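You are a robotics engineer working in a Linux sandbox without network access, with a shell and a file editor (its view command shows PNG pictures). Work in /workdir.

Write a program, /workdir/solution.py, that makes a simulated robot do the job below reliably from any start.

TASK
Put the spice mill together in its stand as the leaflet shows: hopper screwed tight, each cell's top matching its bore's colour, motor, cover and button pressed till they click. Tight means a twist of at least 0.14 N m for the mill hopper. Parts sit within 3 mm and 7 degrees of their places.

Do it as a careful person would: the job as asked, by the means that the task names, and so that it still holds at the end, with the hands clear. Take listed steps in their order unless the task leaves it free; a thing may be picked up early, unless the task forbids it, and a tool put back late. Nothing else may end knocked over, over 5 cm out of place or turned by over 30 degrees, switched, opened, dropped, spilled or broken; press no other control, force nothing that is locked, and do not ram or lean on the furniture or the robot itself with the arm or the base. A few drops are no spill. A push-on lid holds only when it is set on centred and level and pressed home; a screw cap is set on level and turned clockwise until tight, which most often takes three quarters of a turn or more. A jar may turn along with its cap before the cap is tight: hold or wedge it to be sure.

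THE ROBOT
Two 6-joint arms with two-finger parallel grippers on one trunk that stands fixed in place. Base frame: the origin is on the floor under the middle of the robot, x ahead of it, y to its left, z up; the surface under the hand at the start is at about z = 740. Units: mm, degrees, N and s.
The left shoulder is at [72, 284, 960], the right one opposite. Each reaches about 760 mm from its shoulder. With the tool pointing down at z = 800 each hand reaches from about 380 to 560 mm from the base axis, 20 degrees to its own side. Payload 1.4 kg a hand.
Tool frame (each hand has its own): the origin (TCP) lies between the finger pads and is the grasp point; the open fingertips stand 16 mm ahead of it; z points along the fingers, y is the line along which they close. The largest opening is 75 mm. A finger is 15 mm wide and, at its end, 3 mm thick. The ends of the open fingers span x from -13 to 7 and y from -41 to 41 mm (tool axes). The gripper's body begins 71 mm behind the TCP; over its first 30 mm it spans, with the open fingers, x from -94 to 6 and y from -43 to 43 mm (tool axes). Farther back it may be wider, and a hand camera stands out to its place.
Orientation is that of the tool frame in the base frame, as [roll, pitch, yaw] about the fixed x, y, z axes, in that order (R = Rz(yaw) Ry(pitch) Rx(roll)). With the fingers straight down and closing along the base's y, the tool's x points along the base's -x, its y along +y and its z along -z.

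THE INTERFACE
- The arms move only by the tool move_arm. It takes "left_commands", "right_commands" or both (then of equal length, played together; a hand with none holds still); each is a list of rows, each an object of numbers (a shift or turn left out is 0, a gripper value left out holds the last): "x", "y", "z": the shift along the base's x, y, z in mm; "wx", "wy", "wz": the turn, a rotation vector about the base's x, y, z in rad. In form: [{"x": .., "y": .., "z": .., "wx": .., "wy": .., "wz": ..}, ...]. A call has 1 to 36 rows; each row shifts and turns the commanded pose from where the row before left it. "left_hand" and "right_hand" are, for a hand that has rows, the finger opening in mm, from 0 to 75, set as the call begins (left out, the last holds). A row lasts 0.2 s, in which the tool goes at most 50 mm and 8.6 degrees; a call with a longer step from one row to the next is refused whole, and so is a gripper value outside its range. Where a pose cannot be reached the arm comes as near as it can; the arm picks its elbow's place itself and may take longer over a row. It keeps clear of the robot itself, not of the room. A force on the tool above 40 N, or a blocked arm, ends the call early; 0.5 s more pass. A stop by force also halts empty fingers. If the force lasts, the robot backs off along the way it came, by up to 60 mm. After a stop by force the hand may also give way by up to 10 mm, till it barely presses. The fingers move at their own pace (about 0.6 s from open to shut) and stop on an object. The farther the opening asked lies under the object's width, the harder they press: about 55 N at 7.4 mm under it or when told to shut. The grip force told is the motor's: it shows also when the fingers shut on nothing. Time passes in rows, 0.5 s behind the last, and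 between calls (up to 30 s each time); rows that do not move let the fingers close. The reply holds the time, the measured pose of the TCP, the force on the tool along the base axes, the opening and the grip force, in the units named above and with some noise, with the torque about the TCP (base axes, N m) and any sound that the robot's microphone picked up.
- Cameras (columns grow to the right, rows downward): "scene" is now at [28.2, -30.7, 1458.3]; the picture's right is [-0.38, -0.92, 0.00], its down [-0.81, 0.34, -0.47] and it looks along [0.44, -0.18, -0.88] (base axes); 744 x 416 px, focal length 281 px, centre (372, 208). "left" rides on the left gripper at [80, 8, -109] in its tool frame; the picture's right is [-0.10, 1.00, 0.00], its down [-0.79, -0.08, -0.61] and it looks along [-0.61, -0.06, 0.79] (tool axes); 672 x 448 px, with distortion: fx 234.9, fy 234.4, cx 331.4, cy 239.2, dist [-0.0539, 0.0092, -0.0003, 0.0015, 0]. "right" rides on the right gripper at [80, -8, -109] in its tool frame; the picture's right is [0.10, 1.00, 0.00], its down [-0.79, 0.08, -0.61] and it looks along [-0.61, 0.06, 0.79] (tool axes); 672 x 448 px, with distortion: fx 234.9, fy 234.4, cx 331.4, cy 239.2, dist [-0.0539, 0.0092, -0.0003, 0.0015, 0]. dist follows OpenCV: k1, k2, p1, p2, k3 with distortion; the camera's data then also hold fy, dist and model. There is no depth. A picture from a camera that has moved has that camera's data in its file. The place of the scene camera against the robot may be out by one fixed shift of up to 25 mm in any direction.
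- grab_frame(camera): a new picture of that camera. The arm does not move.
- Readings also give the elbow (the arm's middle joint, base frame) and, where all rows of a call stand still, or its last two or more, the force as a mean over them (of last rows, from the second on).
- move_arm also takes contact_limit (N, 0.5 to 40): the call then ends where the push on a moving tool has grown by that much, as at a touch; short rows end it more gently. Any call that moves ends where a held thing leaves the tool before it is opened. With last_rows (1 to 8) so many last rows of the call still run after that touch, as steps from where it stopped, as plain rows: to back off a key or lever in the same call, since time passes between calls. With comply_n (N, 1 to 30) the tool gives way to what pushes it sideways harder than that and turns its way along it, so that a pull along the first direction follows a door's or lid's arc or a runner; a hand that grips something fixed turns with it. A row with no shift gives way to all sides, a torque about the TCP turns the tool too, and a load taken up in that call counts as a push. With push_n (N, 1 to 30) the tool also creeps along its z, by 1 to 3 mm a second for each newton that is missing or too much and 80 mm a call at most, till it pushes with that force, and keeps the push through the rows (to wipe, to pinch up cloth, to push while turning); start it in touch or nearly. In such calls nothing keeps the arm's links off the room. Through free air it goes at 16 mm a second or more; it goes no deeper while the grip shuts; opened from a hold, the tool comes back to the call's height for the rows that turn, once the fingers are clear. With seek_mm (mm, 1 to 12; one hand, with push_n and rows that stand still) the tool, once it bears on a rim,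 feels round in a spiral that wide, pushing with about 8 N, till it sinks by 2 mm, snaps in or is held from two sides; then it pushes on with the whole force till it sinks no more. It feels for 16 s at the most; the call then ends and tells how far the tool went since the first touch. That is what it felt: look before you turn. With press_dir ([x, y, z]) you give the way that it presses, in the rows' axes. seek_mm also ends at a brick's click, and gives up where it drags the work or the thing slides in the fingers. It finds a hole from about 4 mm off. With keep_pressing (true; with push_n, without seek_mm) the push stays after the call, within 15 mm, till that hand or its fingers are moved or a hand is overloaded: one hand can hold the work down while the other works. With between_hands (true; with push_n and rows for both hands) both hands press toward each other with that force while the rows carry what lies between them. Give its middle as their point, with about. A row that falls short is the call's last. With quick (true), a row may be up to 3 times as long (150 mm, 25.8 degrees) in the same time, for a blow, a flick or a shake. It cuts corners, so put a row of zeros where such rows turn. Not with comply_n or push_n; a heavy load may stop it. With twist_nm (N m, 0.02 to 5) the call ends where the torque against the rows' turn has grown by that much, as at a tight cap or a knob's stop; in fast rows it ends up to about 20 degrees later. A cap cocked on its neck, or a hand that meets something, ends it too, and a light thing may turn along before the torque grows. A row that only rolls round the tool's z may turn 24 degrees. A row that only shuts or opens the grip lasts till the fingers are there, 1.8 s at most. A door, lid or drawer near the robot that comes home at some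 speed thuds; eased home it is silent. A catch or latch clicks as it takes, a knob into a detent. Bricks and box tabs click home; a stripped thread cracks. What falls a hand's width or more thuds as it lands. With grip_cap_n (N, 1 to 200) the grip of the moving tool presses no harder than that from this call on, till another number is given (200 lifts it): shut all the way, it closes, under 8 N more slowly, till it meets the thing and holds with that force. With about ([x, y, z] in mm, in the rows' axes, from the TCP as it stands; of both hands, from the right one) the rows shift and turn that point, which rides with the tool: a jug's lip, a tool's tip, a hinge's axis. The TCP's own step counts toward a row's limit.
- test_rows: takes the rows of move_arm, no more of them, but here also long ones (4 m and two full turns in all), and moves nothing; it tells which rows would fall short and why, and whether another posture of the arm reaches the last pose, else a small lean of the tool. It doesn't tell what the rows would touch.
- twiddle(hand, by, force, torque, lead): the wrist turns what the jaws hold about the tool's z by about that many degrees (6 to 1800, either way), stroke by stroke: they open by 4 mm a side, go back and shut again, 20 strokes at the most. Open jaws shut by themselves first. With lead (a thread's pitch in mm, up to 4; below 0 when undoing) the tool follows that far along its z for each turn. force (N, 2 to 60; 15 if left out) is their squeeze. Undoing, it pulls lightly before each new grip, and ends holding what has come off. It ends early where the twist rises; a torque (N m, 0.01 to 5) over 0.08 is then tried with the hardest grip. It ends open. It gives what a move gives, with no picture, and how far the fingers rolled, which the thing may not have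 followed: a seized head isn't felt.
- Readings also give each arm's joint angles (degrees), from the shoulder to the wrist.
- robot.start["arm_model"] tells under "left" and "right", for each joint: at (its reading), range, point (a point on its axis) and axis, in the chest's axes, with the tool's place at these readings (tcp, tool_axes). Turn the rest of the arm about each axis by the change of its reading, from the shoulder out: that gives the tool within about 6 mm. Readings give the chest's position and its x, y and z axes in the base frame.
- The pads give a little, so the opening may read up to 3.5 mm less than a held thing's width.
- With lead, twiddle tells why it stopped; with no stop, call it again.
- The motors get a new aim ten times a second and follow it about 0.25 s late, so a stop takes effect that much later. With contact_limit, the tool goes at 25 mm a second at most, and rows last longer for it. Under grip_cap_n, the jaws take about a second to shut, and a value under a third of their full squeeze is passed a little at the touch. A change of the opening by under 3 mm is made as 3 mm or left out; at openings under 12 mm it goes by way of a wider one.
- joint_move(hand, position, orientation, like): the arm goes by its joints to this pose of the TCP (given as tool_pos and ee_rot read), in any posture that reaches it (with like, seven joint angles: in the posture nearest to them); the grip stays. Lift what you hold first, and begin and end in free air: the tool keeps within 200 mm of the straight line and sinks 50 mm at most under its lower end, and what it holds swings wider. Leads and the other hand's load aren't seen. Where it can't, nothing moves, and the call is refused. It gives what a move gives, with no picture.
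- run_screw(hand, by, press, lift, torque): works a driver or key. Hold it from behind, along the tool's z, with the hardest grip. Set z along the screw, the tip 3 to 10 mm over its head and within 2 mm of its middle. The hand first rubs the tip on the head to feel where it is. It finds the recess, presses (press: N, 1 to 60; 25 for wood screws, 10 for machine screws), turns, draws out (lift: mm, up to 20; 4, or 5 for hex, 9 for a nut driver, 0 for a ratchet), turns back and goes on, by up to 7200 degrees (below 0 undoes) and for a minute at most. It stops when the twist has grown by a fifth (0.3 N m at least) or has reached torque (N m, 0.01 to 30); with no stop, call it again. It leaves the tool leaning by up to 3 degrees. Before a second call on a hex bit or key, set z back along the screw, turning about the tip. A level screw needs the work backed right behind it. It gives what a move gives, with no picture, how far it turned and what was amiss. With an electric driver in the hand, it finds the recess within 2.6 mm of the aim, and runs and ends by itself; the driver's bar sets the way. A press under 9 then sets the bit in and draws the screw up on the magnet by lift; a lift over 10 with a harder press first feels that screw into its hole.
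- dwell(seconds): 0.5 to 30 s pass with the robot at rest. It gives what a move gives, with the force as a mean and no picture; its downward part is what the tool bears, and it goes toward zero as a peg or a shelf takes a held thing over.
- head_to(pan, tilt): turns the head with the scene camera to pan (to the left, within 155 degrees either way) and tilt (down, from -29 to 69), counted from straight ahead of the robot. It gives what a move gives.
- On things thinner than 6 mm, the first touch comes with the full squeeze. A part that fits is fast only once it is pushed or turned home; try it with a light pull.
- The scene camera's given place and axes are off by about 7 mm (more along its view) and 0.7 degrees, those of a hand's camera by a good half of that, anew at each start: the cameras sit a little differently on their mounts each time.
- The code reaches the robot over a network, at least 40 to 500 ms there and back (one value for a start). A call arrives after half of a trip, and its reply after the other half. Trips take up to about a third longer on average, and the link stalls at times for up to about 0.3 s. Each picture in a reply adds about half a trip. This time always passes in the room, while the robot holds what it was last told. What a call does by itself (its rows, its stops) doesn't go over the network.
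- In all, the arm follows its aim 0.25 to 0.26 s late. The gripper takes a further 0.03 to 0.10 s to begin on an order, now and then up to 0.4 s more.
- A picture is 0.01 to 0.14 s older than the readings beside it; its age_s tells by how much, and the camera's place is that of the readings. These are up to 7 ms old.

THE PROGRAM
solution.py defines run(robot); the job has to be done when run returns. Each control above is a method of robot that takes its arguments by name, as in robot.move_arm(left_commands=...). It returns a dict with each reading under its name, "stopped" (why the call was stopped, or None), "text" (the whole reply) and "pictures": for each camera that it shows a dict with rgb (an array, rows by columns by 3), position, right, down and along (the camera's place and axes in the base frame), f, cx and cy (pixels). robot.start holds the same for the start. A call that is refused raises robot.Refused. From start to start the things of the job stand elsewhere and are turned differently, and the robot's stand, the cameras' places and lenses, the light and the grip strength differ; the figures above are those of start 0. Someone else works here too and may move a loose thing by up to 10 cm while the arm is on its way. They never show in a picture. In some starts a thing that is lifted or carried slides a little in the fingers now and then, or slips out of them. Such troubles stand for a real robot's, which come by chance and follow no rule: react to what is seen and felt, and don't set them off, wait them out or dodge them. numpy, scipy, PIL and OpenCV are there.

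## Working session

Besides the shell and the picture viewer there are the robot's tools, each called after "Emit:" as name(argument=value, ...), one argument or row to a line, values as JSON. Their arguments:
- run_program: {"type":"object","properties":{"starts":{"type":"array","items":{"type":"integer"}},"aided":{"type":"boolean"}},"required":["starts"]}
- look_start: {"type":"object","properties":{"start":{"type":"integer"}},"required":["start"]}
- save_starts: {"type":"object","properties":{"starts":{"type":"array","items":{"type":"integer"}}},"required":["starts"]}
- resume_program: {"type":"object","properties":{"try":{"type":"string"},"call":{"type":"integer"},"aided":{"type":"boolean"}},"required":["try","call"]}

Start 0 reads:
time_s: 0.0
left_tool_pos: [270.6, -34.0, 961.5]
left_ee_rot: [-179.6, -0.2, 179.8]
left_ft_force: [-0.2, 0.4, -0.3]
left_torque: [0.0, 0.02, 0.01]
left_finger_gap: 75.0
left_grip_force: 0.1
left_joint angles: [52.5, 34.0, 0.0, 64.5, 81.2, 89.6, 52.3]
left_elbow: [161.9, 167.0, 1178.9]
right_tool_pos: [159.0, -538.3, 998.9]
right_ee_rot: [-179.7, 0.0, 179.7]
right_ft_force: [0.0, -0.3, 0.0]
right_torque: [-0.02, 0.0, 0.0]
right_finger_gap: 75.0
right_grip_force: 0.0
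right_joint angles: [-59.0, 1.1, 0.0, 99.2, 79.4, 90.1, -58.7]
right_elbow: [72.9, -322.1, 1223.9]
chest position: [-0.1, 0.1, 959.9]
chest axes: [[1.0, 0.0, 0.0], [0.0, 1.0, 0.0], [0.0, 0.0, 1.0]]
head pan, tilt: [-22.4, 61.7]
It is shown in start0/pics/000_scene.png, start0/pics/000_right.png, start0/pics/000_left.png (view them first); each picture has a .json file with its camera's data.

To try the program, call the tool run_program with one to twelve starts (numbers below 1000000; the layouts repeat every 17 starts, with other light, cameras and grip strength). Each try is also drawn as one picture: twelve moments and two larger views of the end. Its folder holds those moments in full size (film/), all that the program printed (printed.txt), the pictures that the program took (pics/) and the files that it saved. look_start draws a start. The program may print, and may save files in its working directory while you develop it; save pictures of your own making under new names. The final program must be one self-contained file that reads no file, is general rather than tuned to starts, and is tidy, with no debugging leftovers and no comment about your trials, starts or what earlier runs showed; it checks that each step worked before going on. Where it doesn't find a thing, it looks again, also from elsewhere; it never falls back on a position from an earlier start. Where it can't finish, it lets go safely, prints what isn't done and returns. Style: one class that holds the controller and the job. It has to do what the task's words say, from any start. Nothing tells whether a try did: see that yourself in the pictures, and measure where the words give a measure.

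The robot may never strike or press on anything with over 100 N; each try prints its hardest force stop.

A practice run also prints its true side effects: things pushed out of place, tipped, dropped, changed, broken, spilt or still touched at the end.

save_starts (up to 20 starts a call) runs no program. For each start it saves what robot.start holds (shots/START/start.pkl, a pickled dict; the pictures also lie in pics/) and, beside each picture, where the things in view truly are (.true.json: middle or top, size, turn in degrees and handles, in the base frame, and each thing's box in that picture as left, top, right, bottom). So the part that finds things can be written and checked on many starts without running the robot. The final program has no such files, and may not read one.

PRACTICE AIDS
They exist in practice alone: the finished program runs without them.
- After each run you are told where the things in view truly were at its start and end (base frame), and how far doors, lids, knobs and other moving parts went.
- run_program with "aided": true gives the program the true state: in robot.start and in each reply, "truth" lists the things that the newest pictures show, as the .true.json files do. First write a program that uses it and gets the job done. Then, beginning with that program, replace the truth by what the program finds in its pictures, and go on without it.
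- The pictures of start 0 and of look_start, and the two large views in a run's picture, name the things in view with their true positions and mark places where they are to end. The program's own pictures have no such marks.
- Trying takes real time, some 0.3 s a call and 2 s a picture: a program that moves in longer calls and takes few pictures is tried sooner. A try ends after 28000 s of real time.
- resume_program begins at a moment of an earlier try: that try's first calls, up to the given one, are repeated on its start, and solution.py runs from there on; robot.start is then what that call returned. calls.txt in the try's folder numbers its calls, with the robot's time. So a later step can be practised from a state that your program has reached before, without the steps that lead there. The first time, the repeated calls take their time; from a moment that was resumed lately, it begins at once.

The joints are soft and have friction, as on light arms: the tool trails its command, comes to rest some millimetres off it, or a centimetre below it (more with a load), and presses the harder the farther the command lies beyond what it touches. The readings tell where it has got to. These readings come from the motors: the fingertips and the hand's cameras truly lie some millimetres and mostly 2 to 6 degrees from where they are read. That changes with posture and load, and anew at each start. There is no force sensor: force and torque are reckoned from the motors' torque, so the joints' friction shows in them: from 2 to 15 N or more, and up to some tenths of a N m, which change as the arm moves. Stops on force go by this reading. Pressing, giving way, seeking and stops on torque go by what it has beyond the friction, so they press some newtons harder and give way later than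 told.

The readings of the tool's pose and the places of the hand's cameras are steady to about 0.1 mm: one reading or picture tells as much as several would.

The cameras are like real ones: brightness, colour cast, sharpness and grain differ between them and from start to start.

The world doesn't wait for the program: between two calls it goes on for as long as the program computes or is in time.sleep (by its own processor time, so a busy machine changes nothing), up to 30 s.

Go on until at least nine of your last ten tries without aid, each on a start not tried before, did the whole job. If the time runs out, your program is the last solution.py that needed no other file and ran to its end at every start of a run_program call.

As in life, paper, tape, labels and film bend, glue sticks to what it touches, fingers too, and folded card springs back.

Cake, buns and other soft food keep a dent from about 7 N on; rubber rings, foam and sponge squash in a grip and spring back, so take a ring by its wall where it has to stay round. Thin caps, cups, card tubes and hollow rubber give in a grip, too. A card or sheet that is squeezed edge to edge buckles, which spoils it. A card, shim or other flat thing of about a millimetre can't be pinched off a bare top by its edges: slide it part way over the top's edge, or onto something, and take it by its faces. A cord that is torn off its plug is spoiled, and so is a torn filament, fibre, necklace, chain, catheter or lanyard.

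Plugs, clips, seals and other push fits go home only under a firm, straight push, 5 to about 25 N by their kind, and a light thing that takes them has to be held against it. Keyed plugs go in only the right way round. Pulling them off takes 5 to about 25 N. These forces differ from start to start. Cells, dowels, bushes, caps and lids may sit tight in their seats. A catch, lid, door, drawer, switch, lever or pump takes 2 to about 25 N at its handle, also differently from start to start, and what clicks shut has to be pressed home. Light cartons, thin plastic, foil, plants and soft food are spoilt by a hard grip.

```bash
cd /workdir; ls -laR . | head -60; cat start0/pics/*.json; nproc; free -g; python3 -V; python3 -c "import cv2, scipy, numpy; print(cv2.__version__, scipy.__version__, numpy.__version__)"; pip list 2>/dev/null
```

```text
.:
total 16
drwxr-xr-x  4 agent agent 4096 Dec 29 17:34 .
drwxr-xr-x 22 root  root  4096 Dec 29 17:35 ..
drwxr-xr-x  2 agent agent 4096 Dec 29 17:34 pics
drwxr-xr-x  3 agent agent 4096 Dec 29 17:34 start0

./pics:
total 8
drwxr-xr-x 2 agent agent 4096 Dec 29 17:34 .
drwxr-xr-x 4 agent agent 4096 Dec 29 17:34 ..

./start0:
total 12
drwxr-xr-x 3 agent agent 4096 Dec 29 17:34 .
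drwxr-xr-x 4 agent agent 4096 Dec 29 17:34 ..
drwxr-xr-x 2 agent agent 4096 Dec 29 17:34 pics

./start0/pics:
total 1188
drwxr-xr-x 2 agent agent   4096 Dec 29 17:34 .
drwxr-xr-x 3 agent agent   4096 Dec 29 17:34 ..
-rw-r--r-- 1 agent agent    276 Jan  1  1970 000_left.json
-rw-r--r-- 1 agent agent 369644 Jan  1  1970 000_left.png
-rw-r--r-- 1 agent agent    274 Jan  1  1970 000_right.json
-rw-r--r-- 1 agent agent 374976 Jan  1  1970 000_right.png
-rw-r--r-- 1 agent agent    196 Jan  1  1970 000_scene.json
-rw-r--r-- 1 agent agent 443036 Jan  1  1970 000_scene.png
{"position": [190.8, -24.0, 1070.9], "right": [0.1015, 0.9948, -0.0097], "down": [0.788, -0.0745, 0.6111], "along": [0.6072, -0.0696, -0.7915], "f": 234.9, "cx": 331.4, "cy": 239.2, "fy": 234.4, "dist": [-0.0539, 0.0092, -0.0003, 0.0015, 0], "model": "radial", "age_s": 0.041}{"position": [79.2, -544.3, 1107.1], "right": [-0.0927, 0.9957, -0.007], "down": [0.7866, 0.0775, 0.6125], "along": [0.6104, 0.0512, -0.7904], "f": 234.9, "cx": 331.4, "cy": 239.2, "fy": 234.4, "dist": [-0.0539, 0.0092, -0.0003, 0.0015, 0], "model": "radial", "age_s": 0.04}{"position": [28.2, -30.7, 1458.3], "right": [-0.3818, -0.9242, 0.0], "down": [-0.8142, 0.3363, -0.4733], "along": [0.4375, -0.1807, -0.8809], "f": 280.6, "cx": 372.0, "cy": 208.0, "age_s": 0.047}2
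               total        used        free      shared  buff/cache   available
Mem:               3           0           3           0           0           3
Swap:              0           0           0
Python 3.13.15
4.12.0 1.16.1 2.3.5
```

View /workdir/start0/pics/000_scene.png

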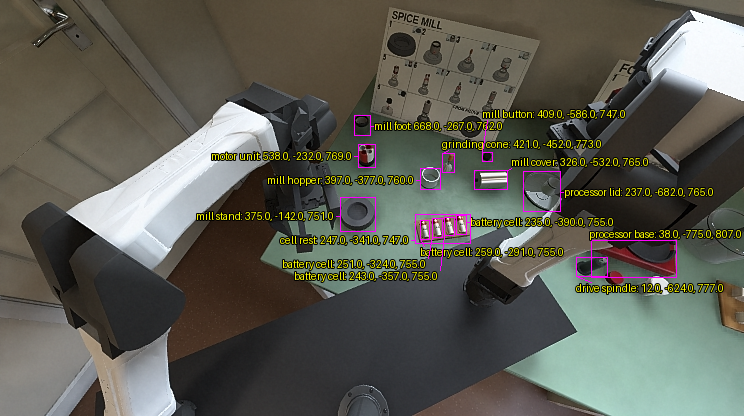

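View /workdir/start0/pics/000_left.png

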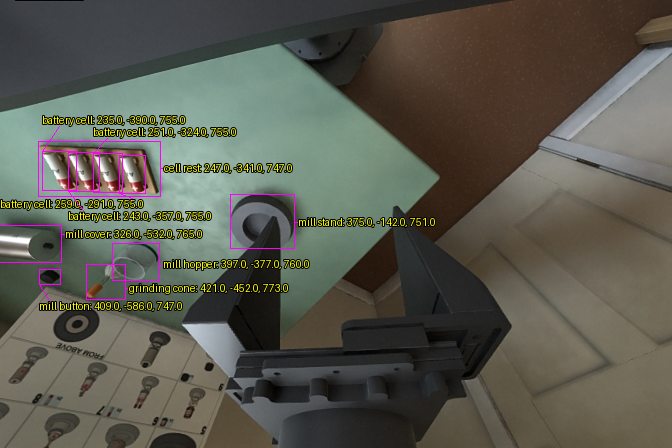

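View /workdir/start0/pics/000_right.png

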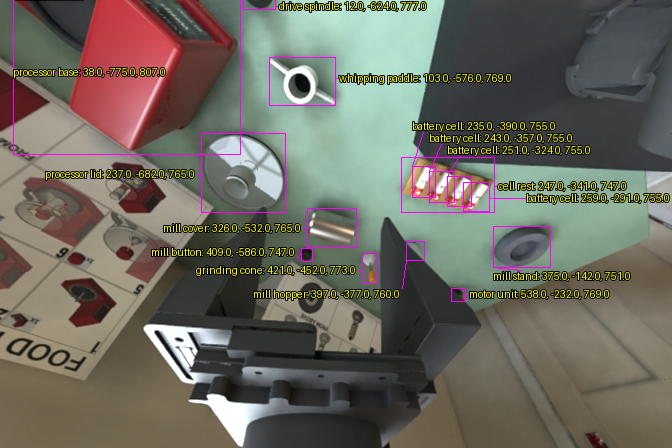

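Emit:
save_starts(
  starts=[0,1,2,3,4,5,6,7,8,9,10,11,12,13,14,15,16],
)

```text
shots/0: start.pkl, pics/000_scene.true.json, pics/000_right.true.json, pics/000_left.true.json
shots/1: start.pkl, pics/000_scene.true.json, pics/000_right.true.json, pics/000_left.true.json
shots/2: start.pkl, pics/000_scene.true.json, pics/000_right.true.json, pics/000_left.true.json
shots/3: start.pkl, pics/000_scene.true.json, pics/000_right.true.json, pics/000_left.true.json
shots/4: start.pkl, pics/000_scene.true.json, pics/000_right.true.json, pics/000_left.true.json
shots/5: start.pkl, pics/000_scene.true.json, pics/000_right.true.json, pics/000_left.true.json
shots/6: start.pkl, pics/000_scene.true.json, pics/000_right.true.json, pics/000_left.true.json
shots/7: start.pkl, pics/000_scene.true.json, pics/000_right.true.json, pics/000_left.true.json
shots/8: start.pkl, pics/000_scene.true.json, pics/000_right.true.json, pics/000_left.true.json
shots/9: start.pkl, pics/000_scene.true.json, pics/000_right.true.json, pics/000_left.true.json
shots/10: start.pkl, pics/000_scene.true.json, pics/000_right.true.json, pics/000_left.true.json
shots/11: start.pkl, pics/000_scene.true.json, pics/000_right.true.json, pics/000_left.true.json
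shots/12: start.pkl, pics/000_scene.true.json, pics/000_right.true.json, pics/000_left.true.json
shots/13: start.pkl, pics/000_scene.true.json, pics/000_right.true.json, pics/000_left.true.json
shots/14: start.pkl, pics/000_scene.true.json, pics/000_right.true.json, pics/000_left.true.json
shots/15: start.pkl, pics/000_scene.true.json, pics/000_right.true.json, pics/000_left.true.json
shots/16: start.pkl, pics/000_scene.true.json, pics/000_right.true.json, pics/000_left.true.json
```

```bash
cd /workdir; ls -R shots/0; cat shots/0/pics/000_scene.true.json; echo; python3 -c "
import pickle,pprint
s=pickle.load(open('shots/0/start.pkl','rb'))
for k,v in s.items():
    if k=='pictures':
        for c,p in v.items(): print(c,{a:(b if a!='rgb' else b.shape) for a,b in p.items()})
    else: print(k); pprint.pprint(v,width=200)
"
```

```text
shots/0:
pics
start.pkl

shots/0/pics:
000_left.json
000_left.png
000_left.true.json
000_right.json
000_right.png
000_right.true.json
000_scene.json
000_scene.png
000_scene.true.json
{"time_s": 0.0, "things": [{"name": "mill stand", "centre": [375.0, -142.0, 751.0], "size": [100.0, 100.0, 22.0], "yaw": 112.0, "tilt": 0, "foot_top_z": [740.0, 762.0], "box": [340, 197, 375, 231]}, {"name": "mill foot", "centre": [668.0, -267.0, 762.0], "size": [51.0, 51.0, 44.0], "yaw": 116.0, "tilt": 0, "foot_top_z": [740.0, 784.0], "box": [354, 115, 370, 135]}, {"name": "grinding cone", "centre": [421.0, -452.0, 773.0], "size": [30.0, 30.0, 66.0], "yaw": 97.0, "tilt": 0, "foot_top_z": [740.0, 806.0], "box": [442, 153, 454, 172]}, {"name": "battery cell", "centre": [259.0, -291.0, 755.0], "size": [14.0, 14.0, 50.0], "yaw": -104.0, "tilt": 90, "foot_top_z": [748.0, 762.0], "box": [420, 220, 429, 239]}, {"name": "battery cell", "centre": [251.0, -324.0, 755.0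], "size": [14.0, 14.0, 50.0], "yaw": -104.0, "tilt": 90, "foot_top_z": [748.0, 762.0], "box": [432, 218, 442, 237]}, {"name": "battery cell", "centre": [243.0, -357.0, 755.0], "size": [14.0, 14.0, 50.0], "yaw": -104.0, "tilt": 90, "foot_top_z": [748.0, 762.0], "box": [444, 217, 454, 235]}, {"name": "battery cell", "centre": [235.0, -390.0, 755.0], "size": [14.0, 14.0, 50.0], "yaw": -104.0, "tilt": 90, "foot_top_z": [748.0, 762.0], "box": [456, 215, 466, 234]}, {"name": "mill hopper", "centre": [397.0, -377.0, 760.0], "size": [50.0, 50.0, 40.0], "yaw": 115.0, "tilt": 0, "foot_top_z": [740.0, 780.0], "box": [420, 168, 440, 189]}, {"name": "motor unit", "centre": [538.0, -232.0, 769.0], "size": [49.0, 49.0, 58.0], "yaw": -101.0, "tilt": 0, "foot_top_z": [740.0, 798.0], "box": [358, 144, 375, 167]}, {"name": "mill cover", "centre": [326.0, -532.0, 765.0], "size": [51.0, 51.0, 82.0], "yaw": -109.0, "tilt": 90, "foot_top_z": [740.0, 791.0], "box": [474, 170, 507, 189]}, {"name": "mill button", "centre": [409.0, -586.0, 747.0], "size": [24.0, 24.0, 14.0], "yaw": -30.0, "tilt": 0, "foot_top_z": [740.0, 754.0], "box": [482, 152, 492, 161]}, {"name": "whipping paddle", "centre": [103.0, -576.0, 769.0], "size": [94.0, 34.0, 58.0], "yaw": -120.0, "tilt": 0, "foot_top_z": [740.0, 798.0]}, {"name": "drive spindle", "centre": [12.0, -624.0, 777.0], "size": [35.0, 35.0, 75.0], "yaw": -135.0, "tilt": 0, "foot_top_z": [740.0, 815.0], "box": [576, 257, 607, 276]}, {"name": "processor lid", "centre": [237.0, -682.0, 765.0], "size": [131.0, 131.0, 50.0], "yaw": 135.0, "tilt": 0, "foot_top_z": [740.0, 790.0], "box": [523, 171, 560, 211]}, {"name": "processor base", "centre": [38.0, -775.0, 807.0], "size": [208.0, 140.0, 135.0], "yaw": -135.0, "tilt": 0, "foot_top_z": [740.0, 875.0], "box": [591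, 240, 676, 277]}, {"name": "cell rest", "centre": [247.0, -341.0, 747.0], "size": [140.0, 64.0, 14.0], "yaw": -104.0, "tilt": 0, "foot_top_z": [740.0, 754.0], "box": [415, 214, 470, 243]}]}
stopped
None
text
('time_s: 0.0\n'
 'left_tool_pos: [270.6, -34.0, 961.5]\n'
 'left_ee_rot: [-179.6, -0.2, 179.8]\n'
 'left_ft_force: [-0.2, 0.4, -0.3]\n'
 'left_torque: [0.0, 0.02, 0.01]\n'
 'left_finger_gap: 75.0\n'
 'left_grip_force: 0.1\n'
 'left_joint angles: [52.5, 34.0, 0.0, 64.5, 81.2, 89.6, 52.3]\n'
 'left_elbow: [161.9, 167.0, 1178.9]\n'
 'right_tool_pos: [159.0, -538.3, 998.9]\n'
 'right_ee_rot: [-179.7, 0.0, 179.7]\n'
 'right_ft_force: [0.0, -0.3, 0.0]\n'
 'right_torque: [-0.02, 0.0, 0.0]\n'
 'right_finger_gap: 75.0\n'
 'right_grip_force: 0.0\n'
 'right_joint angles: [-59.0, 1.1, 0.0, 99.2, 79.4, 90.1, -58.7]\n'
 'right_elbow: [72.9, -322.1, 1223.9]\n'
 'chest position: [-0.1, 0.1, 959.9]\n'
 'chest axes: [[1.0, 0.0, 0.0], [0.0, 1.0, 0.0], [0.0, 0.0, 1.0]]\n'
 'head pan, tilt: [-22.4, 61.7]')
time_s
0.0
left_tool_pos
[270.6, -34.0, 961.5]
left_ee_rot
[-179.6, -0.2, 179.8]
left_ft_force
[-0.2, 0.4, -0.3]
left_torque
[0.0, 0.02, 0.01]
left_finger_gap
75.0
left_grip_force
0.1
left_joint angles
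[52.5, 34.0, 0.0, 64.5, 81.2, 89.6, 52.3]
left_elbow
[161.9, 167.0, 1178.9]
right_tool_pos
[159.0, -538.3, 998.9]
right_ee_rot
[-179.7, 0.0, 179.7]
right_ft_force
[0.0, -0.3, 0.0]
right_torque
[-0.02, 0.0, 0.0]
right_finger_gap
75.0
right_grip_force
0.0
right_joint angles
[-59.0, 1.1, 0.0, 99.2, 79.4, 90.1, -58.7]
right_elbow
[72.9, -322.1, 1223.9]
chest position
[-0.1, 0.1, 959.9]
chest axes
[[1.0, 0.0, 0.0], [0.0, 1.0, 0.0], [0.0, 0.0, 1.0]]
head pan, tilt
[-22.4, 61.7]
scene {'position': array([  28.2,  -30.7, 1458.3]), 'right': array([-0.3818, -0.9242,  0.    ]), 'down': array([-0.8142,  0.3363, -0.4733]), 'along': array([ 0.4375, -0.1807, -0.8809]), 'f': 280.6, 'cx': 372.0, 'cy': 208.0, 'age_s': 0.047, 'rgb': (416, 744, 3)}
right {'position': array([  79.2, -544.3, 1107.1]), 'right': array([-0.0927,  0.9957, -0.007 ]), 'down': array([0.7866, 0.0775, 0.6125]), 'along': array([ 0.6104,  0.0512, -0.7904]), 'f': 234.9, 'cx': 331.4, 'cy': 239.2, 'fy': 234.4, 'dist': array([-0.0539,  0.0092, -0.0003,  0.0015,  0.    ]), 'model': 'radial', 'age_s': 0.04, 'rgb': (448, 672, 3)}
left {'position': array([ 190.8,  -24. , 1070.9]), 'right': array([ 0.1015,  0.9948, -0.0097]), 'down': array([ 0.788 , -0.0745,  0.6111]), 'along': array([ 0.6072, -0.0696, -0.7915]), 'f': 234.9, 'cx': 331.4, 'cy': 239.2, 'fy': 234.4, 'dist': array([-0.0539,  0.0092, -0.0003,  0.0015,  0.    ]), 'model': 'radial', 'age_s': 0.041, 'rgb': (448, 672, 3)}
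arm_model
{'left': {'at': [52.55, 34.02, 0.0, 64.52, 81.2, 89.6, 52.33],
          'axis': [[0.0, 0.0, -1.0], [0.7939, 0.6081, 0.0], [0.0, 0.0, 0.0], [0.7939, 0.6081, 0.0], [0.7939, 0.6081, 0.0], [0.6081, -0.7939, 0.0043], [0.0029, 0.0077, 1.0]],
          'point': [[60.0, 300.0, -40.9], [72.1, 284.1, 0.0], [72.1, 284.1, 0.0], [162.0, 166.8, 218.8], [314.7, -32.6, 241.7], [338.9, -64.2, 167.9], [314.8, -33.1, 132.4]],
          'range': [[-148.0, 173.0], [-88.0, 118.0], [0.0, 0.0], [2.0, 175.0], [-88.0, 88.0], [2.0, 178.0], [-118.0, 118.0]],
          'slides': [False, False, False, False, False, False, False],
          'tcp': [270.4, -33.9, 1.6],
          'tool_axes': [[-1.0, 0.0039, 0.0029], [0.0039, 1.0, -0.0077], [-0.0029, -0.0077, -1.0]]},
 'right': {'at': [-58.98, 1.12, 0.0, 99.23, 79.37, 90.14, -58.72],
           'axis': [[0.0, 0.0, 1.0], [0.857, 0.5154, 0.0], [0.0, 0.0, 0.0], [0.857, 0.5154, 0.0], [0.857, 0.5154, 0.0], [-0.5154, 0.8569, -0.005], [0.0004, -0.0056, -1.0]],
           'point': [[60.0, -300.0, -40.9], [70.3, -317.1, 0.0], [70.3, -317.1, 0.0], [73.0, -321.5, 263.9], [202.8, -537.3, 279.0], [223.3, -571.5, 205.2], [202.9, -537.9, 169.7]],
           'range': [[-148.0, 173.0], [-88.0, 118.0], [0.0, 0.0], [2.0, 175.0], [-88.0, 88.0], [2.0, 178.0], [-118.0, 118.0]],
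           'slides': [False, False, False, False, False, False, False],
           'tcp': [159.0, -538.4, 38.7],
           'tool_axes': [[-1.0, 0.0046, -0.0005], [0.0046, 1.0, -0.0056], [0.0004, -0.0056, -1.0]]}}
```

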